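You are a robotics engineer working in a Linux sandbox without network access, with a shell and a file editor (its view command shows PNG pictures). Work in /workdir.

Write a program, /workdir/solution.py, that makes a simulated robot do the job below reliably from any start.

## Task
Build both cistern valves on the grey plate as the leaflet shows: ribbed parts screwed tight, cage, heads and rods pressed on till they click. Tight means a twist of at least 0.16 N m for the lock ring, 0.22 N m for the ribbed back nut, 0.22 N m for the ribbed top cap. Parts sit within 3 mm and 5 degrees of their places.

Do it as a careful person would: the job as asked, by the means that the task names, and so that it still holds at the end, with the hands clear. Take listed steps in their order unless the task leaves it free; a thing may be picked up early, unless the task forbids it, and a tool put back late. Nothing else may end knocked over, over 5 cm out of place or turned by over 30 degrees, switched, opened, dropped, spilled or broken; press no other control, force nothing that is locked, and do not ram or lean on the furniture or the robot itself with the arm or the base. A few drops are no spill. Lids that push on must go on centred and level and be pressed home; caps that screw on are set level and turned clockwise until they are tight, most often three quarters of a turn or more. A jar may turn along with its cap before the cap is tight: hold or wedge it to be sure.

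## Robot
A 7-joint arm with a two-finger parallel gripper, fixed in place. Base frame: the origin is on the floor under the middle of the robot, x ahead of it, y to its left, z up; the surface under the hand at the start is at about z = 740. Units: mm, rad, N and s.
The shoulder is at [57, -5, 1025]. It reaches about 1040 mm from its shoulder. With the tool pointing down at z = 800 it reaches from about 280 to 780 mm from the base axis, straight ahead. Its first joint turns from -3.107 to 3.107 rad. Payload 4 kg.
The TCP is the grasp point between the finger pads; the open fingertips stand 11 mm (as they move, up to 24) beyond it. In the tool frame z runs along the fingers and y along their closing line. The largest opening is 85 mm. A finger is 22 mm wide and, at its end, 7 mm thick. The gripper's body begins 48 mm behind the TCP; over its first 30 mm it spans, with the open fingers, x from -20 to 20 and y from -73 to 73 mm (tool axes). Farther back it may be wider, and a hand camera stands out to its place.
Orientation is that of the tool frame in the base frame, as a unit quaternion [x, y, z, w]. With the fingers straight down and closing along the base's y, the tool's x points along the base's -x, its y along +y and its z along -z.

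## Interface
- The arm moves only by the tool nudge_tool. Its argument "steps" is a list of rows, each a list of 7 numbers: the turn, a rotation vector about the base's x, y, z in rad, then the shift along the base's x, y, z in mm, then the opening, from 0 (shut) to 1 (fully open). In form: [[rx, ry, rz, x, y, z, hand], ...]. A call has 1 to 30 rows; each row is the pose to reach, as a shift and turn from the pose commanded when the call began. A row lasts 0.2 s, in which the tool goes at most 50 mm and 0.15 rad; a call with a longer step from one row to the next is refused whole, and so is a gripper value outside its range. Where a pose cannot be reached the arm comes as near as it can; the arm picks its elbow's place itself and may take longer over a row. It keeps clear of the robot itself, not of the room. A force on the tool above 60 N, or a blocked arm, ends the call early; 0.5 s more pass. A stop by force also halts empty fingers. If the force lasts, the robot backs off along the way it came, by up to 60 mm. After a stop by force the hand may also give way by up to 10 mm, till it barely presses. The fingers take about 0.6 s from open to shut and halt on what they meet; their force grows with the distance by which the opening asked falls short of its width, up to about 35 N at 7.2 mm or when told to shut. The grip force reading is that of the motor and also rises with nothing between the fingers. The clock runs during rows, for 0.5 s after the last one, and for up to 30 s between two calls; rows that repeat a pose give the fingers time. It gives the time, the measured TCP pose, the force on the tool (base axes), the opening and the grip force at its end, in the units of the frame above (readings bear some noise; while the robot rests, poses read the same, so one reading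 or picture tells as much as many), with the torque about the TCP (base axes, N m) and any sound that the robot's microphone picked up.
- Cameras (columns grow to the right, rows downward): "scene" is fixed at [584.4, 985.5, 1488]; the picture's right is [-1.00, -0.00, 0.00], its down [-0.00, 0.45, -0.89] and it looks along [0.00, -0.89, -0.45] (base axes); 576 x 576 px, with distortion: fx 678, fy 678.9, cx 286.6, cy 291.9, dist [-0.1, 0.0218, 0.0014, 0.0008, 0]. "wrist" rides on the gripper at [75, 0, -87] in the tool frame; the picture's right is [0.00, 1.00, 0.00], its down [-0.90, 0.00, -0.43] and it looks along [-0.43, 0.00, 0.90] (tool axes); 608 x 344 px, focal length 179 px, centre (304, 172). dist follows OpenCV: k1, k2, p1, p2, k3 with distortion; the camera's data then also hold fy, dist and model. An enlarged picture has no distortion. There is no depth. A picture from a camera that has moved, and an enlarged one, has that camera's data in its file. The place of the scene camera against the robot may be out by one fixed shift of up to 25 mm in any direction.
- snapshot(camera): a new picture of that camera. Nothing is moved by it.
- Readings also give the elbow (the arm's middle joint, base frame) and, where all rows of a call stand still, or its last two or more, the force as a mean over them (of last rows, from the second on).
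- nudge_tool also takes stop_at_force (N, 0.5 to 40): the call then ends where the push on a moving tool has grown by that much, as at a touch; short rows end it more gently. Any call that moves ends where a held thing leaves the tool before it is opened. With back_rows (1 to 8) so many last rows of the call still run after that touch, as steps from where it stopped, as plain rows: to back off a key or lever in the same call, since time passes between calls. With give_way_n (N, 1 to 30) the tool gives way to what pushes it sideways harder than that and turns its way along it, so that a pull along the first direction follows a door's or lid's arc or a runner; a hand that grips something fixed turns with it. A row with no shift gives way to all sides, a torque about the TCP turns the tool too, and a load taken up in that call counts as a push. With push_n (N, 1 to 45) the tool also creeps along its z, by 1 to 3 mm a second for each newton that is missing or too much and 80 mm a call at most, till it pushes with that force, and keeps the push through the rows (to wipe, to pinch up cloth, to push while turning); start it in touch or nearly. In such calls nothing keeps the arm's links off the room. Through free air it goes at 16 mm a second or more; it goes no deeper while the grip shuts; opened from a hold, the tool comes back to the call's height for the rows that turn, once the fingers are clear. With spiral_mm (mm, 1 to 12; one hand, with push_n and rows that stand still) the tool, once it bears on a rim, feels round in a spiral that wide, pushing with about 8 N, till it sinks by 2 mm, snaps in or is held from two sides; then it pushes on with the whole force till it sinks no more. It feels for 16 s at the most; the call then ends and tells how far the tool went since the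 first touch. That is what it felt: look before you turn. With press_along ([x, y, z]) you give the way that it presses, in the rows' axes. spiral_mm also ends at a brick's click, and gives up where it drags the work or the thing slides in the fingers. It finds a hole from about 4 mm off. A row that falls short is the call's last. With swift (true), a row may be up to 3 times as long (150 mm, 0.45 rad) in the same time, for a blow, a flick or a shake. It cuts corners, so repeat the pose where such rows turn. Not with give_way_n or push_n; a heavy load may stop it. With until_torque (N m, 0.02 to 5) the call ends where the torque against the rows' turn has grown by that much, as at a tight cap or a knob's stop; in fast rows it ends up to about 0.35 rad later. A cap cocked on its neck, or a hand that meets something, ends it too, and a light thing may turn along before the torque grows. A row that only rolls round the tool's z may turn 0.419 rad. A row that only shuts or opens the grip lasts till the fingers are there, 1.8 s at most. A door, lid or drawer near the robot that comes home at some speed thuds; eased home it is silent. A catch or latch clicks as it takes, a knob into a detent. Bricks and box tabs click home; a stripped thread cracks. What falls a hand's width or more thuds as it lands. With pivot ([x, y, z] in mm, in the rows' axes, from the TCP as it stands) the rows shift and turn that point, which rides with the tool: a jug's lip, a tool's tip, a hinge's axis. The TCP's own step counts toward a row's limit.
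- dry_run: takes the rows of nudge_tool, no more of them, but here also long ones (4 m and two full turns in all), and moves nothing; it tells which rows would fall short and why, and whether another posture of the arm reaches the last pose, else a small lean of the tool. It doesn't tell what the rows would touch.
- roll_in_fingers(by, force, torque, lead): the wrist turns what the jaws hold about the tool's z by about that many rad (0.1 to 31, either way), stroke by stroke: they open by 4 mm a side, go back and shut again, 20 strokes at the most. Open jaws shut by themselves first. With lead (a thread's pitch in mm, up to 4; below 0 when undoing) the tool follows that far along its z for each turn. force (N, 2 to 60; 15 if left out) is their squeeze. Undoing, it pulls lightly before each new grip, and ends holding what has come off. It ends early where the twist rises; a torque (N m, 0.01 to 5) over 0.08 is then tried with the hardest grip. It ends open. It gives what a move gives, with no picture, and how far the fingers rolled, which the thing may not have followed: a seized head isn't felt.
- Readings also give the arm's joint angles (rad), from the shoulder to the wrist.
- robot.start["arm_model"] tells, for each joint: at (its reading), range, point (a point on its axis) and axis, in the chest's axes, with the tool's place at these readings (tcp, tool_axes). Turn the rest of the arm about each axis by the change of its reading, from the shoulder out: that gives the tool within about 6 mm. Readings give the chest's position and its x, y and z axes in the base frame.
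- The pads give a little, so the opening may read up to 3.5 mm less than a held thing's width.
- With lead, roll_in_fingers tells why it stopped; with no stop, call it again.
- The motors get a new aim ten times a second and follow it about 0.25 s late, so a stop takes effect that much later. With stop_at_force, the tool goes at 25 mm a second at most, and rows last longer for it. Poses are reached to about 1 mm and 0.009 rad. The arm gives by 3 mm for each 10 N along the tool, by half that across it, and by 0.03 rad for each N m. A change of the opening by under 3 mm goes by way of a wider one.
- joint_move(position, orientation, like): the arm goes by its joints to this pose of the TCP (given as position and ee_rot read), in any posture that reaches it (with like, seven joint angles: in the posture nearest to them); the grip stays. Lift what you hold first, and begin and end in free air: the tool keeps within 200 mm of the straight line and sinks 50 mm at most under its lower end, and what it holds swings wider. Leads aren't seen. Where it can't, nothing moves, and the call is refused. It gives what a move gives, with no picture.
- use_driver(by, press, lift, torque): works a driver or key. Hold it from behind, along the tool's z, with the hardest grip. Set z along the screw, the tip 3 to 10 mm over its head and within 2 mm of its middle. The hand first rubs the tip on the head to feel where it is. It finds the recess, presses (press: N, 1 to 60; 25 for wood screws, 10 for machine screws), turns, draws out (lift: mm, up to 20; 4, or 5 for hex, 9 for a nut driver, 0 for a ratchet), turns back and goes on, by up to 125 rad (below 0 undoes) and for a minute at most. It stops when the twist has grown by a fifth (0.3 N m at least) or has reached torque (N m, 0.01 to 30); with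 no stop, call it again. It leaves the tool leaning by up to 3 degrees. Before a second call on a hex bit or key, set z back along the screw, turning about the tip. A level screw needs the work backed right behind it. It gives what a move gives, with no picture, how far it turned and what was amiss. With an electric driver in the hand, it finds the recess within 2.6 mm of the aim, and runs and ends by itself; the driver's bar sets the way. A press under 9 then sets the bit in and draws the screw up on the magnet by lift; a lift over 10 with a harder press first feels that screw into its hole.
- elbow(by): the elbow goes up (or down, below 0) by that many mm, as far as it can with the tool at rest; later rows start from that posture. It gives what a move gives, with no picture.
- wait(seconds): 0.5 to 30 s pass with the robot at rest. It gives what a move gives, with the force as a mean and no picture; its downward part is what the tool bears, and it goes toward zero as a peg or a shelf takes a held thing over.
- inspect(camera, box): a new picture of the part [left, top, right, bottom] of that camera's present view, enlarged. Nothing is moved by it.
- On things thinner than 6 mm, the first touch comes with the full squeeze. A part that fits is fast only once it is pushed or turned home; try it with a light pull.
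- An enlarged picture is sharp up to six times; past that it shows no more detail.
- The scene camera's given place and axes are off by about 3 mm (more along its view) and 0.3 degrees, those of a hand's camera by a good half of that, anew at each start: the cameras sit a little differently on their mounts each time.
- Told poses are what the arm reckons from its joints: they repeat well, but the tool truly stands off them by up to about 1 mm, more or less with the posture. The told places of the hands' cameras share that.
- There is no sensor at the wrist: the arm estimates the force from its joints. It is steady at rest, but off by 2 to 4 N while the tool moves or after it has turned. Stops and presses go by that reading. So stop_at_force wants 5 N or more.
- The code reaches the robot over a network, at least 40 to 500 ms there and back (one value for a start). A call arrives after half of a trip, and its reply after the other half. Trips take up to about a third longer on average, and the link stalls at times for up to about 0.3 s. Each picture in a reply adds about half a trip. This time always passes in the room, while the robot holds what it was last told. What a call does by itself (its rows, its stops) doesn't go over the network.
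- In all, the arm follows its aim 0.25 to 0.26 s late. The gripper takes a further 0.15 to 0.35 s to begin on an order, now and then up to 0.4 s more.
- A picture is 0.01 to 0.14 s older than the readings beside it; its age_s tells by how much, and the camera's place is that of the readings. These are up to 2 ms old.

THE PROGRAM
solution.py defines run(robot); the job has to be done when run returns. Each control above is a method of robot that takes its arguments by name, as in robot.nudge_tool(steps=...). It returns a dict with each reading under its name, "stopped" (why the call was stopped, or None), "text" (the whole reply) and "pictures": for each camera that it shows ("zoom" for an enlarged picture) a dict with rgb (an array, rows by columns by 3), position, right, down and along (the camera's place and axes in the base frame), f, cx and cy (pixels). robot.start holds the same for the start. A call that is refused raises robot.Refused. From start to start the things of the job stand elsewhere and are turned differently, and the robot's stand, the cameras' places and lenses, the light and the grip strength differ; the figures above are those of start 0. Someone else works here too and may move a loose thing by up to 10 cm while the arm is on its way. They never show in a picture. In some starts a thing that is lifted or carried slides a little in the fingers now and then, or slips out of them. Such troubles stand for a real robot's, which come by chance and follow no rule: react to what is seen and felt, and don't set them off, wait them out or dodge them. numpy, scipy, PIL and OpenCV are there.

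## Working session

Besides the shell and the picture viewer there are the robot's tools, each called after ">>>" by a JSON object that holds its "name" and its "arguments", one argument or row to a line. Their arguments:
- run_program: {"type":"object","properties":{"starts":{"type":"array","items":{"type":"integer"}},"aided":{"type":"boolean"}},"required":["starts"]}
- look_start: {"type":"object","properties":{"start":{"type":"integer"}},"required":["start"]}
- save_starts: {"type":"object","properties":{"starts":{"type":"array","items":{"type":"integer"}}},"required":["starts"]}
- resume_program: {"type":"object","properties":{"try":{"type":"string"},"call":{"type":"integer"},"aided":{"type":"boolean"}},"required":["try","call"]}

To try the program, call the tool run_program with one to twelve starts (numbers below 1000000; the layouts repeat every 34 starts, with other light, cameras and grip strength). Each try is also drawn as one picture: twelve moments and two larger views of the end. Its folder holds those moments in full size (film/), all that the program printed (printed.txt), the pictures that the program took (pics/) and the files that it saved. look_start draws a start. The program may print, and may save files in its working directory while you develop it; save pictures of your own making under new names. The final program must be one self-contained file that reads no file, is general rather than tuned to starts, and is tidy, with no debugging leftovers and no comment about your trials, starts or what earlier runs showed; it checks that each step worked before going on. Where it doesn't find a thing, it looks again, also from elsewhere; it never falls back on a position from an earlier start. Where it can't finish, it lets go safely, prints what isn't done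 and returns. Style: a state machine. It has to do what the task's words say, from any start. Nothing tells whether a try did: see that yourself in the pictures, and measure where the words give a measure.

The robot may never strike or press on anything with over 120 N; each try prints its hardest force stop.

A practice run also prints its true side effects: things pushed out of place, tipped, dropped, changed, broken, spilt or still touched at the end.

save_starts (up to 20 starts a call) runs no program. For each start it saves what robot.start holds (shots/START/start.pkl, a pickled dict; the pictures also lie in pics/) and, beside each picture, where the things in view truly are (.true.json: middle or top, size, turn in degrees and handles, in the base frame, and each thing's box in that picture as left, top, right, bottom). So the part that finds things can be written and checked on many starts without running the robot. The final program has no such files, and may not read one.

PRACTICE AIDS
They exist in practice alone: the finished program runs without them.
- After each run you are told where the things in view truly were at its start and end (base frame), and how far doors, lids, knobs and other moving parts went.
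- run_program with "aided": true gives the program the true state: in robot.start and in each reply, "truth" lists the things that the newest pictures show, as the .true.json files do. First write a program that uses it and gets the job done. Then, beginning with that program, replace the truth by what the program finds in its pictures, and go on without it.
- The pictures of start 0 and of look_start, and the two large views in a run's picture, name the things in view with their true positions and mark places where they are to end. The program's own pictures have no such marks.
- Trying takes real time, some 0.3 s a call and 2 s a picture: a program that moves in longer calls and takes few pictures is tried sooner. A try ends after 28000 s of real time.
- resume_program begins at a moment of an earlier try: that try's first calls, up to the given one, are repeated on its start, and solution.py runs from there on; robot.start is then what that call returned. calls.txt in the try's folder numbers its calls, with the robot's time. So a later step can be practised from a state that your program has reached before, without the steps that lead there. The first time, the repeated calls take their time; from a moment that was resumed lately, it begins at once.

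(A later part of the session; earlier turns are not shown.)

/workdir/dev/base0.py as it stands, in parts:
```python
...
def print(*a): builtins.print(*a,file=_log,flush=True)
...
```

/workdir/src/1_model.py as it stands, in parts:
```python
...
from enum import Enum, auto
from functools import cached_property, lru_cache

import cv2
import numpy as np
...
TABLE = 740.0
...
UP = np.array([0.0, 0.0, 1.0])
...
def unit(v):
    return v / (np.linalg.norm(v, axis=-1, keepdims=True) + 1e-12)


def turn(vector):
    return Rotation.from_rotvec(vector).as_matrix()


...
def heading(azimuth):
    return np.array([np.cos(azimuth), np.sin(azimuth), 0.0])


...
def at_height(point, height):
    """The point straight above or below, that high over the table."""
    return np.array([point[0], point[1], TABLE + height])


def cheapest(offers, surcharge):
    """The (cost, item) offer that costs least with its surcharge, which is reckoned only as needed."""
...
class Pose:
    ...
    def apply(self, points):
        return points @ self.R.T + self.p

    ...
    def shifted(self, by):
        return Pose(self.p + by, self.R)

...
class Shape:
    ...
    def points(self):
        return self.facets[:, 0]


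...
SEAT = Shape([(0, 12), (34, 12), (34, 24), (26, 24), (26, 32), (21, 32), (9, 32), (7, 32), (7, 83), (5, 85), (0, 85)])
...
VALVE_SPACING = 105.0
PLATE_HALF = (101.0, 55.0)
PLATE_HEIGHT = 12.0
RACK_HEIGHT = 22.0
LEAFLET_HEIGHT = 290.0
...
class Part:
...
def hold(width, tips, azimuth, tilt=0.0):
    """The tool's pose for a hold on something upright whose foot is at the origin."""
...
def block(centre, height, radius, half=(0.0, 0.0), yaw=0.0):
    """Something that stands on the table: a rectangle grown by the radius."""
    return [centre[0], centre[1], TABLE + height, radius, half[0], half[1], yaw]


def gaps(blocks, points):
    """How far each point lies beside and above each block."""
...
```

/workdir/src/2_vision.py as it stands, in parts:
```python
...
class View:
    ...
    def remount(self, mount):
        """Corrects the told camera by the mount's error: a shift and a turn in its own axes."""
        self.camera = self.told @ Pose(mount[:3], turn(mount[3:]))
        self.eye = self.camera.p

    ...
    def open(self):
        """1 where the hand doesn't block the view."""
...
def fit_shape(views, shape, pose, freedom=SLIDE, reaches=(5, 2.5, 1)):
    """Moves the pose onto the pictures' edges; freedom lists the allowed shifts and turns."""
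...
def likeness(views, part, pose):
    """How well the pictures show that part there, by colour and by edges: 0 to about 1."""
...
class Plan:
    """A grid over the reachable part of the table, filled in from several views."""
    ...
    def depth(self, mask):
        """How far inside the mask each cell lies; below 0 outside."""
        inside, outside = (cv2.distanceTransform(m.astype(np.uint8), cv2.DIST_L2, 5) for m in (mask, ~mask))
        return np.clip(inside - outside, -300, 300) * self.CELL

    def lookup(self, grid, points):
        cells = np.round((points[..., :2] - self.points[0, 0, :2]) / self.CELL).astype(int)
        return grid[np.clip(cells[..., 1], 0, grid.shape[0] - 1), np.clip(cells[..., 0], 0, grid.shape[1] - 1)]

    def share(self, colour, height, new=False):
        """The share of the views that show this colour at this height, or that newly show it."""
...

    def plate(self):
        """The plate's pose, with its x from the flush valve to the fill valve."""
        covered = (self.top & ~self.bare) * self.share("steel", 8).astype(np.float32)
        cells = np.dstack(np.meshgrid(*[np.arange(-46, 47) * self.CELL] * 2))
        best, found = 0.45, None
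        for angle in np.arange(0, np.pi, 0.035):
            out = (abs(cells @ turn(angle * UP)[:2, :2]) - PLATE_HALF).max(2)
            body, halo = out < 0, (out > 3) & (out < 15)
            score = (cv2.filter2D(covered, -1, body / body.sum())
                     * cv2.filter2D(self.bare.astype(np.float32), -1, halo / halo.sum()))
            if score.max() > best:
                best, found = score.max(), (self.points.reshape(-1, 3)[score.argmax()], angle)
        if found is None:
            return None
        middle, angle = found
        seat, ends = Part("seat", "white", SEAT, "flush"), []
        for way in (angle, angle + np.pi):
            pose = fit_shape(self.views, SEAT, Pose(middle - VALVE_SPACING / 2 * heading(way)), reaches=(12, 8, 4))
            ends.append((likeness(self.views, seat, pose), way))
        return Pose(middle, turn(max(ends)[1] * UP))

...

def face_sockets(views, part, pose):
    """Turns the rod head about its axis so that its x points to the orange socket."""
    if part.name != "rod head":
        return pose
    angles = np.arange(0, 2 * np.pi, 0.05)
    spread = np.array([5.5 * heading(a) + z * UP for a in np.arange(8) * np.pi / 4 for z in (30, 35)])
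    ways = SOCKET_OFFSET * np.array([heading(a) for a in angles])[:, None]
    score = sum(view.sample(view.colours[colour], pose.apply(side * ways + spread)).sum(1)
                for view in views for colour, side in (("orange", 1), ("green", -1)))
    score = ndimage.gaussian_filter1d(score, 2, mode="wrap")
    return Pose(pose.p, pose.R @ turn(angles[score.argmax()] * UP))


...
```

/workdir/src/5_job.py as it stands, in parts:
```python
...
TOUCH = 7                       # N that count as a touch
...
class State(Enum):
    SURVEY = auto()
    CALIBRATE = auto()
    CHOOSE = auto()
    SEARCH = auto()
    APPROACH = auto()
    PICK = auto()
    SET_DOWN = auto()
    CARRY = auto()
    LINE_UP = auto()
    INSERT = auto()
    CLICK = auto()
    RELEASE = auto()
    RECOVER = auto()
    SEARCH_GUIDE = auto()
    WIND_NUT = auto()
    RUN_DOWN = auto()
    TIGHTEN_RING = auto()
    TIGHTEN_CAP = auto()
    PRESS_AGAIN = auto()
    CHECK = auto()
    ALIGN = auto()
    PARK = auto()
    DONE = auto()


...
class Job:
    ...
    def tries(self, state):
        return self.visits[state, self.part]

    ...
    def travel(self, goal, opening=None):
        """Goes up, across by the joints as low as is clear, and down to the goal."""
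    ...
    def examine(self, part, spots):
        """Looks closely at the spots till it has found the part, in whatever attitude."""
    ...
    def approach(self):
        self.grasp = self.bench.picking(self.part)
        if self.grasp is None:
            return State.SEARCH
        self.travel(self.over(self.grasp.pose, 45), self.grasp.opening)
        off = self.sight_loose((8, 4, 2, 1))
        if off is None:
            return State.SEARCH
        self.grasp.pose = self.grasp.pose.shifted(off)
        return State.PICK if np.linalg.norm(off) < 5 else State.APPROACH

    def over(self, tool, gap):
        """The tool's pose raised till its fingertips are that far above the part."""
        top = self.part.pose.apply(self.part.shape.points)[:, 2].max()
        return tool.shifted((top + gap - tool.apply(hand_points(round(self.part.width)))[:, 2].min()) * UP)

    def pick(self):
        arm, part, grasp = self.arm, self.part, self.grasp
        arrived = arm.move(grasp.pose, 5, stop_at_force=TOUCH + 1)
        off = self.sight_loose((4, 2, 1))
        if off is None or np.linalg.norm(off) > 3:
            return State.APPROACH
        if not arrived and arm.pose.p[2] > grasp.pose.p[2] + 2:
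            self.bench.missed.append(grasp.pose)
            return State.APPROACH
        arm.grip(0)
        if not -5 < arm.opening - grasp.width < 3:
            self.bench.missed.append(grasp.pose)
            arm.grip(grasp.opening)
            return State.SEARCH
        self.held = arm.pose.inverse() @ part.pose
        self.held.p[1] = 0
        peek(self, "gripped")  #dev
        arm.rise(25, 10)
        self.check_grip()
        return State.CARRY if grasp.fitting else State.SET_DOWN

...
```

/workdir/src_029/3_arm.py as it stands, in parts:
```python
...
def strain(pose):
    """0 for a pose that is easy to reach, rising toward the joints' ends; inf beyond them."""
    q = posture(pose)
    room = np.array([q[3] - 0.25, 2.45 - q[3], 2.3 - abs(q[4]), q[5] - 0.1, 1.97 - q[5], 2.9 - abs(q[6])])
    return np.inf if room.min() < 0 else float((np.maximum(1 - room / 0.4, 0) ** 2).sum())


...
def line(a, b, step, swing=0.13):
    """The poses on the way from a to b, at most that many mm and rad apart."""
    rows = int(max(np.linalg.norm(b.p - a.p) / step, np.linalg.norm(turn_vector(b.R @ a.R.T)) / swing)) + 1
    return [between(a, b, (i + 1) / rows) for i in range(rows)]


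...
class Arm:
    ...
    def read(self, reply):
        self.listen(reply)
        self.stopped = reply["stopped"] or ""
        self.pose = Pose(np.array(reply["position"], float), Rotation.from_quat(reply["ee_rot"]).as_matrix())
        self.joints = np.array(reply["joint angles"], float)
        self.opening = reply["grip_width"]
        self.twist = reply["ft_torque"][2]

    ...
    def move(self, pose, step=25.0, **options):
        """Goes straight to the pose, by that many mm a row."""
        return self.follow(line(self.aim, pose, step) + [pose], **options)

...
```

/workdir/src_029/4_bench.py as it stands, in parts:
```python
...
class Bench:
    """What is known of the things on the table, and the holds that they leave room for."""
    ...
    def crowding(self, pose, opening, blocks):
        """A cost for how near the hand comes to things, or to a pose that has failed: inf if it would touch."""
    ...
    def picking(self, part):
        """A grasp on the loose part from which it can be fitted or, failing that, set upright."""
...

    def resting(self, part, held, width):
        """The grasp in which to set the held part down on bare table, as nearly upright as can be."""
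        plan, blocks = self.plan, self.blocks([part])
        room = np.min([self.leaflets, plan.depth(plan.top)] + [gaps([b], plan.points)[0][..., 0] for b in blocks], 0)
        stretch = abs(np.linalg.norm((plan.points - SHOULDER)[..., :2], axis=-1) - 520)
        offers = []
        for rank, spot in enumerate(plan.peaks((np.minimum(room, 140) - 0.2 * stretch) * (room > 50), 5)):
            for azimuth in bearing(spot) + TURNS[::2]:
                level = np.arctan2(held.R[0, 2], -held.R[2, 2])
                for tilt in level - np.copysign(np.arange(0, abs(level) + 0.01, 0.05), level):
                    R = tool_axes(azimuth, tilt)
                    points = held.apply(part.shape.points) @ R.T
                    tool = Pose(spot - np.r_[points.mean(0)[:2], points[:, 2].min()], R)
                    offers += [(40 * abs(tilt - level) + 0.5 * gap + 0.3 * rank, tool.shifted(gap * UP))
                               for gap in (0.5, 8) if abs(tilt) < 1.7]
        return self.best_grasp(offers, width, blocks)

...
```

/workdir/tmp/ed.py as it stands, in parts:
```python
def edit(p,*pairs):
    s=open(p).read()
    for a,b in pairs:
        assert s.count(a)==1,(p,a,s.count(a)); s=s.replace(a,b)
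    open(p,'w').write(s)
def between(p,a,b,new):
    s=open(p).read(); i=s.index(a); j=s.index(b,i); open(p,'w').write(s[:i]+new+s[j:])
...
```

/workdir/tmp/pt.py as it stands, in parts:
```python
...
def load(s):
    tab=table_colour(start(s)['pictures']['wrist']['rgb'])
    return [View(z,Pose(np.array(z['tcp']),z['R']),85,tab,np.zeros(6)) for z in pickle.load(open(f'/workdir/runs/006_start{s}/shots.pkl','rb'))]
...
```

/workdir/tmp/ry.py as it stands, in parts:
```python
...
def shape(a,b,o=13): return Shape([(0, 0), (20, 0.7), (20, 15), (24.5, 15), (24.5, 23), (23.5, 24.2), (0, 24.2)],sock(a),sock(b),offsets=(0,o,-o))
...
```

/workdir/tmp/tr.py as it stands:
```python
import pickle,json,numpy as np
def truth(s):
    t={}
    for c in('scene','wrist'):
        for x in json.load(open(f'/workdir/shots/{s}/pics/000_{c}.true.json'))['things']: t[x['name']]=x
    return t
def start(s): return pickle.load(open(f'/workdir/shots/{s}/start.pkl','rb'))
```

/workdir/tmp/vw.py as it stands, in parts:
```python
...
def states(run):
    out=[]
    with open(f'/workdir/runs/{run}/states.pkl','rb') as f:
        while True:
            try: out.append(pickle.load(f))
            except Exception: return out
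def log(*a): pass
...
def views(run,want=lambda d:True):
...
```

```bash
cd /workdir && sed -n 330,610p src/5_job.py; cat dev/shim.py; cat tmp/ed.py
```

```text
        axes = (arm.aim @ self.held).R
        yaw = azimuth_of(axes[:, 0])
        place = self.bench.place_of(part)
        if part.name != "rod head" or abs(wrap(yaw - azimuth_of(place.R[:, 0]))) > 0.12:
            place.R = turn(yaw * UP)
        ahead, aside = NUDGES[self.tries(State.LINE_UP) - 1]
        nudge = ahead * np.cross(UP, arm.aim.R[:, 1]) + aside * arm.aim.R[:, 1]
        arm.move(Pose(at_height(place.p + nudge, part.entry + 7), place.R) @ self.held.inverse(), 6)
        self.check_grip()
        return State.INSERT

    def insert(self):
        """Lowers the part along its guide as far as the hand can follow."""
        arm, part = self.arm, self.part
        low = self.bench.lowest(part, self.held)
        if low > part.home + part.travel or part.fixing == "screw":
            goal = low + 1.5
        else:
            goal = low - (10 if part.fixing == "click" else 1)
        for _ in range(3):
            before = self.foot()
            arm.rise(goal - before, 3, stop_at_force=TOUCH)
            self.check_grip()
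            log("insert foot", self.foot(), "low", low)
            if self.foot() < low + 3:
                return State.CLICK if part.fixing == "click" else State.RELEASE
            if before - self.foot() < 1:
                break
        peek(self, "blocked")  #dev
        arm.rise(part.entry + 14 - self.foot(), 5)
        self.check_grip()
        return State.LINE_UP if self.tries(State.LINE_UP) < len(NUDGES) else State.SET_DOWN

    def clicks_missing(self):
        return sum(part.fixing == "click" for part in self.bench.parts
                   if part.fitted or part is self.part) - self.arm.clicks

    def press(self, force, travel=0.0):
        """Pushes straight down with that force and eases off again."""
        arm, way = self.arm, way_down(self.arm.aim)
        bottom = arm.aim.shifted(-travel * UP)
        arm.push([between(arm.aim, bottom, share) for share in np.clip(np.arange(-3, 11) / 4, 0, 1)], force, way)
        arm.ease([arm.aim] * 12, way)

    def click(self):
        part = self.part
        for force in (24, 30) if part.travel else (10, 15):
            if self.clicks_missing() > 0:
                self.press(force, max(self.foot() - part.home, 0))
        return State.RELEASE

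    def release(self):
        arm, part = self.arm, self.part
        yaw = azimuth_of((arm.pose @ self.held).R[:, 0])
        part.pose, part.fitted, self.held = Pose(self.bench.place_of(part).p, turn(yaw * UP)), True, None
        arm.grip(part.width + 12)
        if part.fixing == "screw":
            part.pose = part.pose.shifted(part.travel * UP)
            return State.RUN_DOWN if part.span else State.WIND_NUT
        return State.CHECK

    def recover(self):
        """Lets a dropped part come to rest."""
        arm, part = self.arm, self.part
        over_guide = apart((arm.pose @ self.held).p, self.bench.place_of(part).p) < 15
        part.pose = self.held = None
        self.bench.missed.clear()
        arm.grip(part.width + 12)
        arm.wait(3)
        peek(self, "dropped")  #dev
        return State.SEARCH_GUIDE if over_guide else State.SEARCH

    # ------------------------------------------------------------ screwing and pressing

    def wind_nut(self):
        """Turns the back nut down the stem stroke by stroke, till the fingers slip on it."""
        arm, nut = self.arm, self.part
        axis, arc = self.bench.axis[nut.valve], self.bench.nut_arc(nut, NUT_TILT)
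        if len(arc) < 4:
            raise Trouble("there is no room to turn the back nut")
        sweep, foot = arc[0] - arc[-1], nut.pose.p[2] - TABLE
        log("arc", arc[0] - bearing(axis), arc[-1] - bearing(axis))

        def at(azimuth):
            return hold(nut.width, nut.tips, azimuth, NUT_TILT).shifted(at_height(axis, foot))

        def swing_to(azimuth):
            angle = wrap(azimuth - azimuth_of(arm.aim.R[:, 0]))
            poses = [at(azimuth - share * angle) for share in np.linspace(1, 0, int(abs(angle) / 0.14) + 2)]
            arm.follow(poses + poses[-1:])

        easiest = min(arc, key=lambda azimuth: strain(at(azimuth).shifted(130 * UP)) + strain(at(azimuth)))
        self.travel(at(easiest), 58)
        refusals = 0
        for _ in range(int((foot - nut.home + 4) / nut.pitch * 2 * np.pi / sweep) + 6):
            swing_to(arc[0])
            if 0.15 < abs(arm.joints[2]) < 0.35:
                arm.jump(arm.aim)
            arm.grip(0)
            if refusals == 3:
                arm.swing(-min(sweep, 0.7), axis, 0.05)
                break
            drop = min(sweep * nut.pitch / (2 * np.pi), foot - nut.home)
            free = arm.swing(-sweep, axis, 0.14, drop, until_torque=nut.torque + (0.18 if drop > 0 else 0.09))
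            turned = wrap(arc[0] - azimuth_of(arm.aim.R[:, 0]))
            refusals += not free and turned < 0.8 and foot < nut.home + 1
            foot = max(foot - turned * nut.pitch / (2 * np.pi), nut.home)
            arm.grip(58)
            log("stroke", turned, foot, refusals)
            if foot < nut.home + .1: peek(self, "wound")  #dev
        arm.grip(58)
        swing_to(easiest)
        peek(self, "wound")  #dev
        nut.pose = Pose(at_height(axis, foot))
        return State.CHECK if refusals == 3 else State.WIND_NUT

    def fingertips_on(self, part, azimuth=None):
        """Brings the fingertips just over the part's top."""
        top = part.pose.p + part.shape.solids[0][1][:, 1].max() * UP
        azimuth = bearing(top) if azimuth is None else azimuth
        pose = Pose(top + (tip_reach(part.span) + 1.5) * UP, tool_axes(azimuth))
        self.travel(pose.shifted(7 * UP), part.span)
        return pose

    def rub_round(self, part, force, sweep):
        """Turns the part clockwise with fingertips that bear on its top. Gives how far it sank, and the twist.

        The load holds the part below it, which would otherwise turn along.
        """
        arm = self.arm
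        middle = self.fingertips_on(part)
        way = way_down(middle)
        first, last = (middle.turned(side * sweep / 2 * UP, middle.p) for side in (1, -1))
        turns = [first.turned(angle * UP, first.p) for angle in np.linspace(0, -sweep, max(int(sweep / 0.22), 12))]
        if not (arm.swing(sweep / 2, middle.p, 0.12) and arm.move(first, 3)
                and arm.push([first] * 5 + turns + [last], force, way)):
            return np.inf, 0.0
        sunk, twist = middle.p[2] - 2.5 - arm.pose.p[2], arm.mean_twist() if sweep < 2 else 0
        arm.ease([last] * 8, way)
        clear = last.shifted((7 - sunk) * UP)
        if arm.move(clear, 3) or arm.move(clear, 3):
            twist -= arm.mean_twist() if sweep < 2 else 0
            arm.swing(sweep / 2, middle.p, 0.12)
        foot = np.clip(part.pose.p[2] - sunk - TABLE, part.home - 3, part.home + part.travel + 3)
        part.pose = Pose(at_height(part.pose.p, foot), part.pose.R)
        log("rub", force, sweep, "foot", foot, "sunk", sunk, "twist", twist)
        peek(self, "rubbed")  #dev
        return sunk, twist

    def run_down(self):
        """Spins the part down its thread till it sinks no more."""
        part = self.part
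        for stroke in range(8):
            sunk, _ = self.rub_round(part, 12, 4.75)
            if stroke and sunk < 0.9 and part.pose.p[2] < TABLE + part.home + 2:
                return State.TIGHTEN_RING if part.valve == "flush" else State.TIGHTEN_CAP
        return State.CHECK

    def snap_cage(self):
        """Takes the cage by its top plate and lowers it till it clicks."""
        arm = self.arm
        grasp, clicks = self.bench.gripping(self.bench["valve cage"], 60, 82), arm.clicks
        self.travel(grasp.pose, grasp.opening)
        arm.grip(0)
        for _ in range(6):
            if arm.clicks <= clicks:
                arm.move(arm.aim.shifted(way_down(arm.aim)))
        arm.grip(grasp.opening)

    def tighten_ring(self):
        """Twists the lock ring under a heavy load, till the cage slips round on its seat."""
        _, twist = self.rub_round(self.part, 33, 0.9)
        return State.CHECK if twist > self.part.torque else State.TIGHTEN_RING

    def tighten_cap(self):
        """Twists the cap while a push from the side wedges the inlet head on its stem."""
        arm, cap = self.arm, self.part
        foot = at_height(self.bench.axis[cap.valve], cap.home)
        side = heading(bearing(foot) + np.pi / 2)

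        def at(angle, lean):
            upright = hold(cap.width, 0, bearing(foot) + angle).shifted(foot)
            return upright.turned(lean * np.cross(UP, side), foot - 12 * UP)

        leans = np.linspace(0, 0.18, 8)
        self.travel(at(0.4, 0), cap.width + 16)
        arm.grip(0)
        arm.push([at(0.4, lean) for lean in leans] + [at(0.4, leans[-1])] * 5
                 + [at(angle, leans[-1]) for angle in np.r_[np.linspace(0.4, -0.4, 15), -0.4]], 27, side)
        twist = arm.mean_twist()
        peek(self, "wedged")  #dev
        if not arm.stopped:
            arm.ease([at(-0.4, lean) for lean in leans[::-1]] + [at(-0.4, 0)] * 4, side)
        arm.grip(cap.width + 18)
        twist -= arm.mean_twist()
        log("twist", twist)
        peek(self, "eased")  #dev
        cap.pose = Pose(foot + UP)
        self.rub_round(cap, 15, 4.75)       # seats the head again and levels it
        return State.CHECK if twist > cap.torque and self.tries(State.TIGHTEN_CAP) > 1 else State.TIGHTEN_CAP

    def press_again(self):
        """Presses the snap joints of this valve in turn, the newest first, till none is open."""
        for part in self.bench.parts[::-1]:
            if part.fitted and part.fixing == "click" and part.valve == self.part.valve and self.clicks_missing() > 0:
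                if part.name == "valve cage":
                    self.snap_cage()
                else:
                    azimuth = azimuth_of(part.pose.R[:, 0])
                    azimuth += np.pi * (abs(wrap(azimuth - bearing(part.pose.p))) > np.pi / 2)
                    self.arm.move(self.fingertips_on(part, azimuth), 3)
                    self.press(28 if part.travel else 12, max(part.pose.p[2] - TABLE - part.home, 0))
        return State.CHECK

    # ------------------------------------------------------------ checking

    def check(self):
        """Looks whether the part sits at its place, and sees to what is amiss."""
        part, place = self.part, self.bench.place_of(self.part)
        support, pose = self.sight_seated()
        proud = pose.p[2] - place.p[2]
        if support < 0.13:
            part.pose, part.fitted = None, False
            return State.SEARCH
        part.pose = pose
        if proud > part.travel + 4:
            part.fitted = False
            return State.APPROACH
        if proud > 0 and part.fixing == "screw":
            return State.RUN_DOWN if part.span else State.WIND_NUT
        if self.clicks_missing() > 0:
            return State.PRESS_AGAIN
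        if part.name == "rod head" and abs(turn_vector(pose.R @ place.R.T)[2]) > 0.04:
            return State.ALIGN
        return State.CHOOSE

    def align(self):
        """Turns the rod head till its orange socket faces the fill valve."""
        arm, head = self.arm, self.part
        angle = turn_vector(self.bench.plate.R @ head.pose.R.T)[2]
        self.travel(hold(head.width, 12, bearing(head.pose.p) - angle / 2).shifted(head.pose.p), head.width + 10)
        arm.grip(head.width - 6, 12)
        arm.wait(0.5)
        arm.swing(angle, head.pose.p, 0.1)
        arm.grip(head.width + 14)
        return State.CHECK

    def park(self):
        above = at_height(self.bench.plate.p, 370) - 90 * heading(bearing(self.bench.plate.p))
        self.travel(within_reach(Pose(above, tool_axes(bearing(above)))), FULL_OPENING)
        peek(self, "parked")  #dev
        return State.DONE

    def let_go(self):
        """Sets a held part back where it stood and takes the hand away."""
        if self.held:
            self.travel(self.grasp.pose.shifted(20 * UP))
            self.arm.move(self.grasp.pose, 3, stop_at_force=TOUCH)
            self.held = None
        self.arm.grip(self.arm.opening + 12)
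        self.arm.move(within_reach(Pose(at_height(self.arm.aim.p, 330), self.arm.aim.R)))


def run(robot):
    job = Job(robot)
    try:
        job.run()
    except (Trouble, robot.Refused) as trouble:
        log(traceback.format_exc())
        left = [part.name for part in job.bench.parts if not part.fitted or part is job.part]
        print(f"Stopped, since {trouble}. Not done: {', '.join(left)}.")
        try:
            job.let_go()
        except (Trouble, Dropped, robot.Refused) as trouble:
            print(f"The hand could not withdraw: {trouble}")
    else:
        print("Both valves are built.")


# ======== DEV SHIM
import pickle, time, os, sys, traceback, gzip, base64
np.set_printoptions(suppress=True, precision=2, linewidth=250, legacy='1.25')
_log=open('log.txt','w'); _n=[0]; _truth={}; _t0=time.time(); _job=[None]
def log(*a):
    print(_n[0],*[('%.2f'%x if isinstance(x,float) else x) for x in a],file=_log,flush=True)
_known=('stopped','text','time_s','position','ee_rot','force','ft_torque','grip_width','grasp_force','joint angles','elbow','chest position','chest axes','pictures','truth','mean force',"joints allow a turn about the tool's z of",'taken','stops so far')
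class Spy:
    def __init__(s,r): s.r=r; s.start=r.start; s.Refused=r.Refused
    def __getattr__(s,name):
        f=getattr(s.r,name)
        def g(**kw):
            try: r=f(**kw)
            except Exception as e:
                log('  !REFUSED',name,e,{k:v for k,v in kw.items() if k!='steps'}); raise
            _n[0]+=1
            for t in r.get('truth') or []: _truth[t['name']]=dict(t,n=_n[0])
            o={k:v for k,v in kw.items() if k not in('steps','position','orientation','like','camera','press_along')}
            if 'steps' in kw: o['n']=len(kw['steps']); o['last']=np.round(kw['steps'][-1],2).tolist()
            if 'position' in r: log('  >',name[:5],o,r['position'],'F',r.get('mean force',r['force']),'T',r['ft_torque'],'w',r['grip_width'],r['grasp_force'],'q3,6,7',[round(r['joint angles'][i],2) for i in (2,5,6)],'t',r['time_s'],r['stopped'] or '',{k:v for k,v in r.items() if k not in _known and not k.startswith('stopped in')} or '')
            elif r.get('heard'): log('  > picture heard',r['heard'])
            return r
        return g
def err(part,pose):
    t=_truth.get(part.name)
    if not t: return ''
    return 'TRUE d %s foot %.0f yaw %.0f tilt %s%s'%(np.round(pose.apply(part.shape.middle)-t['centre'],1) if pose else t['centre'],t['foot_top_z'][0]-740,t['yaw'],t['tilt'],'' if t['n']>=_n[0]-4 else ' (old)')
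def dump(view,name,pose,tag):
    pic=dict(rgb=cv2.imencode('.png',view.rgb[...,::-1])[1].tobytes(),f=view.f,cx=view.centre[0]+.5,cy=view.centre[1]+.5,position=view.told.p,right=view.told.R[:,0],down=view.told.R[:,1],along=view.told.R[:,2])
    j=_job[0]; P=lambda x: x and (x.p,x.R)
    with open('views.pkl','ab') as f: pickle.dump(dict(n=_n[0],pic=pic,tool=P(view.tool),opening=view.opening,table=view.table,name=name,pose=P(pose),tag=tag,truth=dict(_truth),held=P(j.held),axis=j.bench.axis,parts={p.name:(P(p.pose),p.fitted) for p in j.bench.parts}),f)
_k=[0]
def show(view,part,pose,tag,*notes):
    im=view.rgb.copy(); _k[0]+=1
    if pose:
        P=pose.apply(part.shape.edges(pose.inverse().apply(view.eye),3)[0]); P=P[view.shows(P,part.shape)]
        for u in view.project(P): cv2.circle(im,tuple(np.round(np.clip(u,-9999,9999)*16).astype(int).tolist()),10,(255,0,255),-1,cv2.LINE_AA,4)
    cv2.putText(im,f'{_n[0]} {tag}',(130,16),0,.5,(255,255,0))
    cv2.imwrite(f'v{_n[0]:04d}_{_k[0]%10}_{tag}.jpg',im[:,112:-112,::-1])
    dump(view,part.name,pose,tag); log(tag,part.name,*notes,err(part,pose))
def peek(j,tag):
    if not _truth: return
    p=j.part; pose=j.arm.pose@j.held if j.held else p.pose
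    view=j.look(pose.apply(p.shape.points),12) if pose and tag!='parked' else j.arm.picture((0,0,608,344))
    o={'lock ring':'valve cage','ribbed top cap':'inlet head'}.get(p.name)
    show(view,p,pose,tag,*(['REL',(_truth[p.name]['yaw']-_truth[o]['yaw'])%360,'base',_truth[o]['yaw'],_truth[o]['foot_top_z'][0]-740] if o else []))
def enter(j,state):
    log('==',state.name,j.part and j.part.name,j.tries(state),'clicks',j.arm.clicks,'real %.0f'%(time.time()-_t0))
    if j.bench.plate is None: return
    if state.name not in('CHOOSE','SEARCH','RECOVER','APPROACH','SET_DOWN','CHECK','ALIGN','CLICK','WIND_NUT','RUN_DOWN','TIGHTEN_RING','TIGHTEN_CAP','LINE_UP','PRESS_AGAIN','PARK'): return
    b=j.bench; pl=b.plan; P=lambda x: x and (x.p,x.R)
    if not os.path.exists('plan.gz'):
        with gzip.open('plan.gz','wb') as f: pickle.dump((pl.points[:1,:1],pl.bare,pl.top,b.leaflets.astype(np.int16),b.free),f)
    st=dict(n=_n[0],state=state.name,part=j.part and j.part.name,held=P(j.held),grasp=j.grasp and (P(j.grasp.pose),j.grasp.width,j.grasp.opening),parts=[(P(p.pose),p.fitted) for p in b.parts],plate=P(b.plate),rack=b.rack,axis=b.axis,
            mount=j.arm.mount,table=j.arm.table,aim=P(j.arm.aim),order=j.arm.order,clicks=j.arm.clicks)
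    with open('states.pkl','ab') as f: pickle.dump(st,f)
def load_state(j,blob):
    st,plan=pickle.loads(gzip.decompress(base64.b64decode(blob))); b=j.bench
    P=lambda x: x and Pose(*x)
    for p,(pose,fitted) in zip(b.parts,st['parts']): p.pose,p.fitted=P(pose),fitted
    b.plate,b.rack,b.axis=P(st['plate']),st['rack'],st['axis']
    b.plan=Plan.__new__(Plan); b.plan.points,b.plan.bare,b.plan.top,b.leaflets,b.free=plan; b.plan.views=[]; o=b.plan.points[0,0]; yy,xx=np.mgrid[:b.free.shape[0],:b.free.shape[1]]; b.plan.points=o+3.0*np.stack([xx,yy,0*xx],-1)
    j.arm.mount,j.arm.table,j.arm.aim,j.arm.order,j.arm.clicks=st['mount'],st['table'],P(st['aim']),st['order'],st['clicks']
    j.part,j.held,j.grasp=st['part'] and b[st['part']],P(st['held']),st['grasp'] and len(st['grasp'])==3 and Grasp(P(st['grasp'][0]),*st['grasp'][1:])
    _n[0]+=st['n']; return State[st['state']]
STATE=None
_run,_Jrun=run,Job.run
def _jrun(j):
    _job[0]=j; state=load_state(j,STATE) if STATE else State.SURVEY
    _Jrun(j,setup(j,state) or state)
def setup(j,state): pass
Job.run=_jrun
def run(robot):
    try: _run(Spy(robot))
    except Exception: log(traceback.format_exc()); print(traceback.format_exc()[-600:])
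    log('END real %.0f'%(time.time()-_t0))
def edit(p,*pairs):
    s=open(p).read()
    for a,b in pairs:
        assert s.count(a)==1,(p,a,s.count(a)); s=s.replace(a,b)
    open(p,'w').write(s)
def between(p,a,b,new):
    s=open(p).read(); i=s.index(a); j=s.index(b,i); open(p,'w').write(s[:i]+new+s[j:])
M,V,A,B,J=['/workdir/src/'+n+'.py' for n in ('1_model','2_vision','3_arm','4_bench','5_job')]; S='/workdir/dev/shim.py'
```

```bash
cd /workdir && cat tmp/vw.py && cat tmp/reg.py && cat tmp/pt.py && cat tmp/E && ls runs | tr '\n' ' ' && nproc && free -m
```

```text
import pickle,sys,time,glob
for f in ('1_model','2_vision','3_arm','4_bench'): exec(open(f'/workdir/src/{f}.py').read())
np.set_printoptions(suppress=True,precision=2,linewidth=220)
import gzip
def states(run):
    out=[]
    with open(f'/workdir/runs/{run}/states.pkl','rb') as f:
        while True:
            try: out.append(pickle.load(f))
            except Exception: return out
def log(*a): pass
def err(*a): return ''
def mount_of(run):
    if glob.glob(f'/workdir/runs/{run}/states.pkl'): return states(run)[-1]['mount']
    return pickle.load(gzip.open(sorted(glob.glob(f'/workdir/runs/{run}/state*.gz'))[-1]))['mount']
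def views(run,want=lambda d:True):
    m=mount_of(run); out=[]
    with open(f'/workdir/runs/{run}/views.pkl','rb') as f:
        while True:
            try: d=pickle.load(f)
            except Exception: break
            if not want(d): continue
            if isinstance(d['pic']['rgb'],bytes): d['pic']['rgb']=cv2.imdecode(np.frombuffer(d['pic']['rgb'],np.uint8),1)[...,::-1].copy()
            d['view']=View(d['pic'],Pose(*d['tool']),d['opening'],d['table'],m); d['pose']=d['pose'] and Pose(*d['pose']); d['run']=run; out.append(d)
    return out
PARTS={p.name:p for p in valve_set()}
def draw(view,shape,pose,tag='',k=1.0,gap=2):
    im=cv2.resize(view.rgb,None,fx=k,fy=k,interpolation=cv2.INTER_CUBIC)
    if pose is not None:
        P=pose.apply(shape.edges(pose.inverse().apply(view.eye),gap)[0]); P=P[view.shows(P,shape)]
        for u in (view.project(P)+.5)*k-.5: cv2.circle(im,tuple(np.round(np.clip(u,-9999,9999)*16).astype(int).tolist()),10,(255,0,255),-1,cv2.LINE_AA,4)
    cv2.putText(im,tag,(int(130*k),16),0,.5,(255,255,0)); return im
def sheet(ims,out,cols):
    h=max(i.shape[0] for i in ims); w=max(i.shape[1] for i in ims); M=np.zeros((h*((len(ims)+cols-1)//cols),w*cols,3),np.uint8)
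    for k,i in enumerate(ims): M[k//cols*h:k//cols*h+i.shape[0],k%cols*w:k%cols*w+i.shape[1]]=i
    cv2.imwrite(out,M[...,::-1])

def screens(d,without=()):
    out=[(SEAT,Pose(d['axis']['flush'])),(STEM,Pose(d['axis']['fill']))]
    return out+[(PARTS[n].shape,Pose(*p)) for n,(p,f) in d['parts'].items() if p is not None and n not in without]
from vw import *
import multiprocessing as mp, vw
what=sys.argv[1].split(','); runs=sys.argv[2:] or [f'029_start{s}' for s in (1,2,3,7,8,9,10,11,13,18)]
def one(run):
    out=[]; st=states(run)[0]
    if 'scan' in what:
        t=time.time(); D=views(run,lambda d:d['tag']=='scan' and d['n']<40); T=D[-1]['truth']; L=[]; vw.log=lambda *a:L.append(a)
        for d in D: d['view'].remount(np.zeros(6))
        b=Bench(); pl=Plan([d['view'] for d in D]); b.take_in(pl); b.find_standing(pl)
        lo=min((a[3],a[1]) for a in L if a[0]=='found')
        print(run,'bad',[p.name for p in b.parts if p.pose is None or apart(p.pose.p,T[p.name]['centre'])>6],'axis off %.1f'%apart(b.axis['flush'],states(run)[-1]['axis']['flush']),'lowest %.2f %s'%lo,'rack',b.rack and np.round(b.rack,1),'%.0fs'%(time.time()-t),flush=True)
    if 'cal' in what:
        D=views(run,lambda d:d['tag']=='cal')[-8:]; S=[(d['view'],(SEAT,STEM)[d['name']=='stem'],int(d['name']=='stem')) for d in D]
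        m,P=calibrate(S,[D[0]['axis']['flush'],D[0]['axis']['fill']])
        print(run,'dmount',(m-st['mount'])[:3],np.degrees(m-st['mount'])[3:],'daxis',(P-[st['axis']['flush'],st['axis']['fill']])[:,:2].ravel(),'%.2f'%apart(*P),'%.2f'%np.mean([edge_support(v,s,Pose(P[i])) for v,s,i in S]),flush=True)
    if 'loose' in what:
        for d in views(run,lambda d:d['tag']=='loose'):
            v,part=d.pop('view'),PARTS[d['name']]; v.screens=screens(d); c=d['truth'][d['name']]['centre']; P0=Pose(*d['parts'][d['name']][0])
            P=face_sockets([v],part,fit_shape([v],part.shape,P0,SLIDE,(8,4,2,1)))
            out.append(('loose' if apart(P0.p,c)<9 else 'gone',d['name'],[*(P.apply(part.shape.middle)-c)@v.tool.R,likeness([v],part,P)]))
    if 'check' in what:
        D=views(run,lambda d:d['tag']=='check')
        for a,b in zip(D[::2],D[1::2]):
            vs=[a.pop('view'),b.pop('view')]; part=PARTS[a['name']]
            for v in vs: v.screens=screens(a)
            B=Bench(); B.axis=a['axis']; B.plate=Pose(*states(run)[-1]['plate'])
            for p in B.parts: p.pose=a['parts'][p.name][0] and Pose(*a['parts'][p.name][0])
            s,P=seated_pose(vs,part,B.place_of(part))
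            out.append(('check',a['name'],[*(P.apply(part.shape.middle)-a['truth'][a['name']]['centre']),s]))
    return out
if __name__=='__main__':
    R=sum(mp.Pool(2).map(one,runs,1),[])
    for n in PARTS:
        txt=''
        for tag in('loose','check','gone'):
            a=np.array([r[2] for r in R if r[:2]==(tag,n)])
            if len(a): txt+=f' | {tag} '+' '.join('%4.1f±%.1f'%(a[:,j].mean(),a[:,j].std()) for j in range(3))+' %.2f min %.2f'%(a[:,3].mean(),a[:,3].min())
        if txt: print('%-16s'%n,txt)
from vw import *
import vw
from tr import truth,start
L=[]
def log(*a): L.append(a)
vw.log=log
def load(s):
    tab=table_colour(start(s)['pictures']['wrist']['rgb'])
    return [View(z,Pose(np.array(z['tcp']),z['R']),85,tab,np.zeros(6)) for z in pickle.load(open(f'/workdir/runs/006_start{s}/shots.pkl','rb'))]
rng=np.random.default_rng(0)
LEANS={'flush seal':[180],'ribbed back nut':[180,104],'overflow pipe':[93],'blue float':[90],'weight ring':[90],'inlet filter':[90],'inlet head':[82,180],'valve cage':[90],'lock ring':[90,180],'diaphragm plug':[121],'ribbed top cap':[180],'rod head':[72,145,180],'green push rod':[86]}
for s in map(int,sys.argv[1:]):
    t=time.time(); T=truth(s); b=Bench(); pl=Plan(load(s))
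    if not b.take_in(pl): print(s,'no plate'); continue
    b.find_standing(pl); t1=time.time()
    print('##',s,'bad',[p.name for p in b.parts if p.pose is None or apart(p.pose.p,T[p.name]['centre'])>6],round(t1-t))
    out=[]
    for p in b.parts:
        if p.pose:
            c=b.picking(p); n=L[-1]
            if not c or n[1]>12 or not c.fitting: out.append('%s r%.0f %.1f'%(p.name,apart(p.pose.p,SHOULDER),n[1]))
            base=p.pose.p
            for lean in LEANS.get(p.name,[]):
                R=attitude(rng.uniform(0,6.3),np.radians(lean)); pts=p.shape.points@R.T
                p.pose=Pose(base-np.r_[pts.mean(0)[:2],pts[:,2].min()],R); t=time.time()
                g=b.picking(p); txt='%s %d r%.0f:'%(p.name,lean,apart(base,SHOULDER))
                if not g: txt+='NONE'
                else:
                    held=g.pose.inverse()@p.pose; txt+=' slant %.0f rel %.0f'%(180-np.degrees(g.pose.lean),180-np.degrees(held.lean))
                    if not g.fitting:
                        r=b.resting(p,held,g.width); txt+=' -> lean %.0f gap %.0f'%(np.degrees((r.pose@held).lean),(r.pose@held).apply(p.shape.points)[:,2].min()-740) if r else ' NO REST'
                print('     ',txt,'%.1fs'%(time.time()-t))
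        p.pose=b.place_of(p); p.fitted=True
        if p.name in('lock ring','rod head','orange push rod'): g=b.gripping(b['valve cage'],60,82); out.append('cage %.1f %.2f'%(L[-1][1],np.pi-g.pose.lean))
    print('  ','; '.join(out),round(time.time()-t1))
#!/bin/bash
# E run : only the unusual events
/workdir/tmp/S $1 ${2:-0} ${3:-99999} ${4:-150} | grep -v '^[0-9]* \(found\|hold\|loose\|gripped\|held\|insert\|check\|rub\|cal\|arc\|wound\|wedged\|parked\)\|== \(CHOOSE\|APPROACH\|PICK\|CARRY\|LINE_UP\|INSERT\|RELEASE\|CHECK\|CLICK\|SURVEY\|CALIBRATE\|WIND_NUT\|RUN_DOWN\|TIGHTEN_RING\|TIGHTEN_CAP\|PRESS_AGAIN\|PARK\) .* 1 clicks\|== CHECK \(lock ring\|rod head\) 2\|== \(PICK\|CARRY\|INSERT\)' | uniq | sed -e 's/TRUE d /T/' -e 's/ clicks / c/' -e 's/ real [0-9]*$//'
001_start0 003_start0 004_start0 005_start0 006_start1 006_start10 006_start13 006_start17 006_start19 006_start4 006_start6 006_start8 007_start6 008_start6 010_start108 010_start40 010_start6 010_start74 011_start40 012_start40 013_start40 014_start40 015_start74 016_start74 017_start40 018_start74 019_start74 020_start74 021_start74 022_start74 023_start40 024_start40 025_start40 026_start74 027_start4 027_start6 028_start1 028_start10 028_start4 028_start6 029_start0 029_start1 029_start10 029_start11 029_start13 029_start18 029_start2 029_start3 029_start5 029_start7 029_start8 029_start9 030_start3 2
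               total        used        free      shared  buff/cache   available
Mem:            3984         344        3484          13         375        3640
Swap:              0           0           0
```

```bash
cd /workdir && cat > tmp/e1.py <<'EOF'
exec(open('tmp/ed.py').read())
edit(J,("""        return State.CHECK if twist > cap.torque and self.tries(State.TIGHTEN_CAP) > 1 else State.TIGHTEN_CAP
""","""        tight = twist > cap.torque * (2 if self.tries(State.TIGHTEN_CAP) == 1 else 1)
        return State.CHECK if tight else State.TIGHTEN_CAP
"""))
edit(M,("RACK_HEIGHT = 22.0","RACK_HALF = (70.0, 28.0)\nRACK_HEIGHT = 20.0"))
between(V,"    def plate(self):","def face_sockets",'''    def rectangle(self, inside, outside, half):
        """The middle and direction of a rectangle of that half size that parts these two layers, or None."""
        cells = np.dstack(np.meshgrid(*[np.arange(-46, 47) * self.CELL] * 2))
        best, found = 0.45, None
        for angle in np.arange(0, np.pi, 0.035):
            out = (abs(cells @ turn(angle * UP)[:2, :2]) - half).max(2)
            body, halo = out < 0, (out > 3) & (out < 15)
            score = (cv2.filter2D(inside.astype(np.float32), -1, body / body.sum())
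                     * cv2.filter2D(outside.astype(np.float32), -1, halo / halo.sum()))
            if score.max() > best:
                best, found = score.max(), (self.points.reshape(-1, 3)[score.argmax()], angle)
        log("rectangle", half, best, found)
        return found

    def plate(self):
        """The plate's pose, with its x from the flush valve to the fill valve."""
        found = self.rectangle((self.top & ~self.bare) * self.share("steel", 8), self.bare, PLATE_HALF)
        if found is None:
            return None
        middle, angle = found
        seat, ends = Part("seat", "white", SEAT, "flush"), []
        for way in (angle, angle + np.pi):
            pose = fit_shape(self.views, SEAT, Pose(middle - VALVE_SPACING / 2 * heading(way)), reaches=(12, 8, 4))
            ends.append((likeness(self.views, seat, pose), way))
        return Pose(middle, turn(max(ends)[1] * UP))

    def rack(self):
        """The wooden rack as a block, if it is in view."""
        wood = self.top * self.share("wood", RACK_HEIGHT) ** 2
        found = self.rectangle(wood, 1 - wood, RACK_HALF)
        return found and block(found[0], RACK_HEIGHT, 2, RACK_HALF, found[1])


''')
EOF
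python3 tmp/e1.py && cat > tmp/rk.py <<'EOF'
from vw import *
import vw, multiprocessing as mp
def one(run):
    D=views(run,lambda d:d['tag']=='scan' and d['n']<40); T=D[-1]['truth']; L=[]; vw.log=lambda *a:L.append(a)
    for d in D: d['view'].remount(np.zeros(6))
    pl=Plan([d['view'] for d in D]); t=time.time(); r=pl.rack()
    k=[n for n in T if 'rack' in n or 'box' in n]
    print(run,'%.2f'%L[-1][2],r and np.round(r,2),[(n,np.round(np.array(r[:2])-T[n]['centre'][:2],1),round((np.degrees(r[6])-T[n]['yaw']+45)%90-45,1)) for n in k],'%.1fs'%(time.time()-t),flush=True)
mp.Pool(2).map(one,[f'029_start{s}' for s in (1,2,3,7,8,9,10,11,13,18)],1)
EOF
cd tmp && python3 rk.py
```

```text
029_start1 0.90 [615.   360.   760.     2.    70.    28.     2.38] [] 1.8s
029_start2 0.92 [ 393.  -510.   760.     2.    70.    28.     0.8] [] 2.6s
029_start3 0.91 [ 429.   -474.    760.      2.     70.     28.      0.77] [] 1.2s
029_start7 0.89 [ 429.  -543.   760.     2.    70.    28.     0.8] [] 1.2s
029_start8 0.91 [ 432.  -471.   760.     2.    70.    28.     0.8] [] 1.1s
029_start9 0.91 [ 501.  -474.   760.     2.    70.    28.     0.8] [] 1.1s
029_start11 0.87 [ 393.  -648.   760.     2.    70.    28.     0.8] [] 1.5s
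029_start10 0.87 [ 306.   -534.    760.      2.     70.     28.      0.32] [] 2.9s
029_start13 0.88 [756.   147.   760.     2.    70.    28.     2.38] [] 2.8s
029_start18 0.87 [756.   216.   760.     2.    70.    28.     2.38] [] 2.7s
```

```bash
cd /workdir && python3 - <<'EOF'
import json,glob
for s in (1,2,3,7,8,9,10,11,13,18):
    for f in glob.glob(f'shots/{s}/pics/*scene*.true.json')+glob.glob(f'shots/{s}/*scene*.true.json'):
        d=json.load(open(f)); d=d if isinstance(d,list) else d.get('things',d)
        print(s,[(t['name'],t.get('centre'),t.get('yaw'),t.get('size')) for t in d if not any(k in t['name'] for k in ('washer','seal','nut','pipe','float','ring','filter','head','cage','plug','cap','rod','leaflet'))]); break
EOF
```

```text
1 []
2 []
3 []
7 []
8 []
9 []
10 []
11 []
13 []
18 []
```

```bash
cd /workdir && cat tmp/tr.py; cd tmp; python3 - <<'EOF'
from tr import *
T=truth(10)
for n,t in T.items(): print(n,t.get('centre'),t.get('yaw'),t.get('size'),t.get('tilt'))
EOF
```

```text
import pickle,json,numpy as np
def truth(s):
    t={}
    for c in('scene','wrist'):
        for x in json.load(open(f'/workdir/shots/{s}/pics/000_{c}.true.json'))['things']: t[x['name']]=x
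    return t
def start(s): return pickle.load(open(f'/workdir/shots/{s}/start.pkl','rb'))
flush seal [682.0, -249.0, 747.0] -30.0 [50.0, 48.0, 14.0] 0
overflow pipe [336.0, -172.0, 807.0] -72.0 [46.0, 44.0, 135.0] 0
weight ring [585.0, -7.0, 746.0] -30.0 [46.0, 44.0, 12.0] 0
yellow float [671.0, 125.0, 758.0] -114.0 [49.0, 47.0, 36.0] 0
rubber washer [426.0, -458.0, 744.0] 63.0 [34.0, 32.0, 9.0] 0
blue float [171.0, -425.0, 764.0] 105.0 [50.0, 48.0, 48.0] 0
inlet filter [387.0, -565.0, 758.0] 144.0 [11.0, 11.0, 37.0] 0
diaphragm plug [243.0, -390.0, 751.0] 7.0 [28.0, 28.0, 23.0] 0
valve cage [833.0, 3.0, 796.0] 78.0 [60.0, 60.0, 112.0] 0
lock ring [530.0, -110.0, 749.0] 96.0 [52.0, 52.0, 19.0] 0
rod head [637.0, -161.0, 758.0] 174.0 [49.0, 49.0, 36.0] 0
green push rod [640.0, -388.0, 768.0] -168.0 [14.0, 14.0, 56.0] 0
orange push rod [316.0, -487.0, 758.0] 12.0 [14.0, 14.0, 56.0] 57
ribbed back nut [532.0, -448.0, 748.0] -171.0 [41.0, 39.0, 16.0] 0
inlet head [571.0, -376.0, 764.0] -161.0 [37.0, 37.0, 49.0] 0
ribbed top cap [105.0, -508.0, 748.0] -126.0 [48.0, 48.0, 17.0] 0
```

```bash
cd /workdir/tmp && cat > t10.py <<'EOF'
from vw import *
import vw
def bench_of(run,st):
    plan=pickle.load(gzip.open(f'/workdir/runs/{run}/plan.gz')); b=Bench(); P=lambda x: x and Pose(*x)
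    for p,(pose,fitted) in zip(b.parts,st['parts']): p.pose,p.fitted=P(pose),fitted
    b.plate,b.rack,b.axis=P(st['plate']),st['rack'],st['axis']
    b.plan=Plan.__new__(Plan); b.plan.points,b.plan.bare,b.plan.top,b.leaflets,b.free=plan; b.plan.views=[]; o=b.plan.points[0,0]; yy,xx=np.mgrid[:b.free.shape[0],:b.free.shape[1]]; b.plan.points=o+3.0*np.stack([xx,yy,0*xx],-1)
    return b
if __name__=='__main__':
    vw.log=lambda *a: print(*a)
    S=states('029_start10')
    for st in [s for s in S if s['part']=='orange push rod' and s['state']=='APPROACH'][:2]:
        b=bench_of('029_start10',st); p=b['orange push rod']
        print(st['n'],np.round(b.rack,1),p.pose.p,p.pose.R[:,2])
        b.rack=[306,-534,760,2,70,28,.32]
        print(gaps([b.rack],p.pose.apply(np.array([[0,0,0],[0,0,56.]])))[0])
        g=b.picking(p); print(g)
EOF
python3 t10.py
```

```text
785 [ 303.9 -529.5  762.     2.    68.9   32.8    0.3] [ 378.73 -463.59  744.11] [-1.    0.    0.08]
[[24.53]
 [31.77]]
hold 23.461448887713587 ((np.float64(8.689049140815277), 23), np.float64(0.12048108648634859), array([-1.  ,  0.81,  0.  ,  1.64,  0.13,  0.61,  0.89]))
Grasp(pose=Pose(p=array([ 329.91, -460.95,  768.21]), R=array([[ 1.  ,  0.01, -0.01],
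       [ 0.  , -0.99, -0.12],
       [-0.01,  0.12, -0.99]])), width=14, opening=23, fitting=True)
817 [ 303.9 -529.5  762.     2.    68.9   32.8    0.3] [ 378.79 -463.42  743.99] [-1.    0.    0.09]
[[24.7]
 [31.9]]
hold 23.212469666183793 ((np.float64(8.460165721947952), 23), np.float64(0.1206818513974417), array([-1.  ,  0.81,  0.  ,  1.64,  0.14,  0.61,  0.89]))
Grasp(pose=Pose(p=array([ 330.01, -460.79,  768.17]), R=array([[ 1.  ,  0.01, -0.02],
       [ 0.  , -0.99, -0.12],
       [-0.02,  0.12, -0.99]])), width=14, opening=23, fitting=True)
```

```bash
cd /workdir && cat > tmp/e2.py <<'EOF'
exec(open('tmp/ed.py').read())
edit(B,('''    def resting(self, part, held, width):
        """The grasp in which to set the held part down on bare table, as nearly upright as can be."""
        plan, blocks = self.plan, self.blocks([part])
        room = np.min([self.leaflets, plan.depth(plan.top)] + [gaps([b], plan.points)[0][..., 0] for b in blocks], 0)
''','''    def open_ground(self, blocks):
        """How far each cell of the plan is from the blocks, the leaflets and the table's edge."""
        distances = [gaps([b], self.plan.points)[0][..., 0] for b in blocks]
        return np.min([self.leaflets, self.plan.depth(self.plan.top), *distances], 0)

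    def shoving(self, part):
        """The tool's first and last pose for pushing a hemmed-in part into the open with shut fingers."""
        blocks, points = self.blocks([part]), part.pose.apply(part.shape.points)
        ground, offers = self.open_ground(blocks), []
        middle = at_height(part.middle, points[:, 2].min() - TABLE)
        for way in np.arange(24) * np.pi / 12:
            behind = ((middle - points) @ heading(way)).max() + 16
            for length in (25, 45, 65):
                track = self.plan.lookup(ground, points + np.linspace(15, length, 4)[:, None, None] * heading(way))
                cost = 0.1 * length + 60 - min(track[-1].min(), 60) + 30 * (track.min() < 0)
                for azimuth, tilt in product(way + np.arange(4) * np.pi / 2, (0, 0.3, 0.6)):
                    first = hold(0, 2.5, azimuth, tilt).shifted(middle - behind * heading(way))
                    offers.append((cost + 20 * tilt, (first, first.shifted((length + 5) * heading(way)))))
        return cheapest(offers, lambda ends: sum(strain(pose) + 0.3 * self.crowding(pose, 0, blocks)
                                                 for pose in [ends[0]] + line(*ends, 30)))[1]

    def resting(self, part, held, width):
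        """The grasp in which to set the held part down on bare table, as nearly upright as can be."""
        plan, blocks = self.plan, self.blocks([part])
        room = self.open_ground(blocks)
'''))
edit(M,("from functools import cached_property, lru_cache\n","from functools import cached_property, lru_cache\nfrom itertools import product\n"))
edit(J,("""        if self.grasp is None:
            return State.SEARCH
""","""        if self.grasp is None:
            return State.SHOVE
"""),("    PICK = auto()\n","    SHOVE = auto()\n    PICK = auto()\n"),
('''    def pick(self):
''','''    def shove(self):
        """Pushes a part that leaves no room for the fingers away from its neighbours."""
        arm, part = self.arm, self.part
        if (ends := self.bench.shoving(part)) is None:
            return State.SEARCH
        first, last = ends
        self.travel(self.over(first, 10), 0)
        if not (arm.move(first, 5, stop_at_force=TOUCH + 1) and arm.move(last, 4, stop_at_force=TOUCH + 1)):
            self.bench.missed.append(first)
        spot = part.middle + (arm.pose.p - first.p) * [1, 1, 0]
        arm.move(self.over(arm.aim.shifted(3 * unit(first.p - last.p)), 10), 5)
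        self.examine(part, [spot])
        return State.CHOOSE

    def pick(self):
'''))
EOF
python3 tmp/e2.py && cd tmp && cat > t11.py <<'EOF'
from t10 import *
S=states('029_start10')
st=[s for s in S if s['part']=='orange push rod' and s['state']=='APPROACH'][0]
b=bench_of('029_start10',st); p=b['orange push rod']; b.rack=[306,-534,760,2,70,28,.32]
for dy in (0,-6,-12,-18,-22):
    P0=p.pose; p.pose=P0.shifted(np.array([0,dy,0.])); t=time.time()
    g=b.picking(p); t1=time.time(); e=b.shoving(p)
    print(dy,gaps([b.rack],p.pose.apply(p.shape.points))[0].min(),g and g.fitting,'%.1fs'%(t1-t),e and (e[0].p,e[1].p-e[0].p,e[0].lean),'%.1fs'%(time.time()-t1)); p.pose=P0
EOF
python3 t11.py
```

```text
0 21.00105966637436 True 0.2s (array([ 386.71, -484.16,  767.51]), array([-60.62,  35.  ,   0.  ]), np.float64(3.141592653589793)) 0.5s
-6 15.305647157879719 True 0.2s (array([ 307.78, -480.99,  767.51]), array([67.61, 18.12,  0.  ]), np.float64(3.141592653589793)) 0.9s
-12 9.61023464938507 None 0.6s (array([ 307.78, -486.99,  767.51]), array([67.61, 18.12,  0.  ]), np.float64(3.141592653589793)) 1.1s
-18 3.914822140890429 None 0.6s (array([ 313.4 , -459.84,  767.51]), array([ 25.98, -15.  ,   0.  ]), np.float64(3.141592653589793)) 1.4s
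-22 0.11788046856066359 None 0.6s None 2.0s
```

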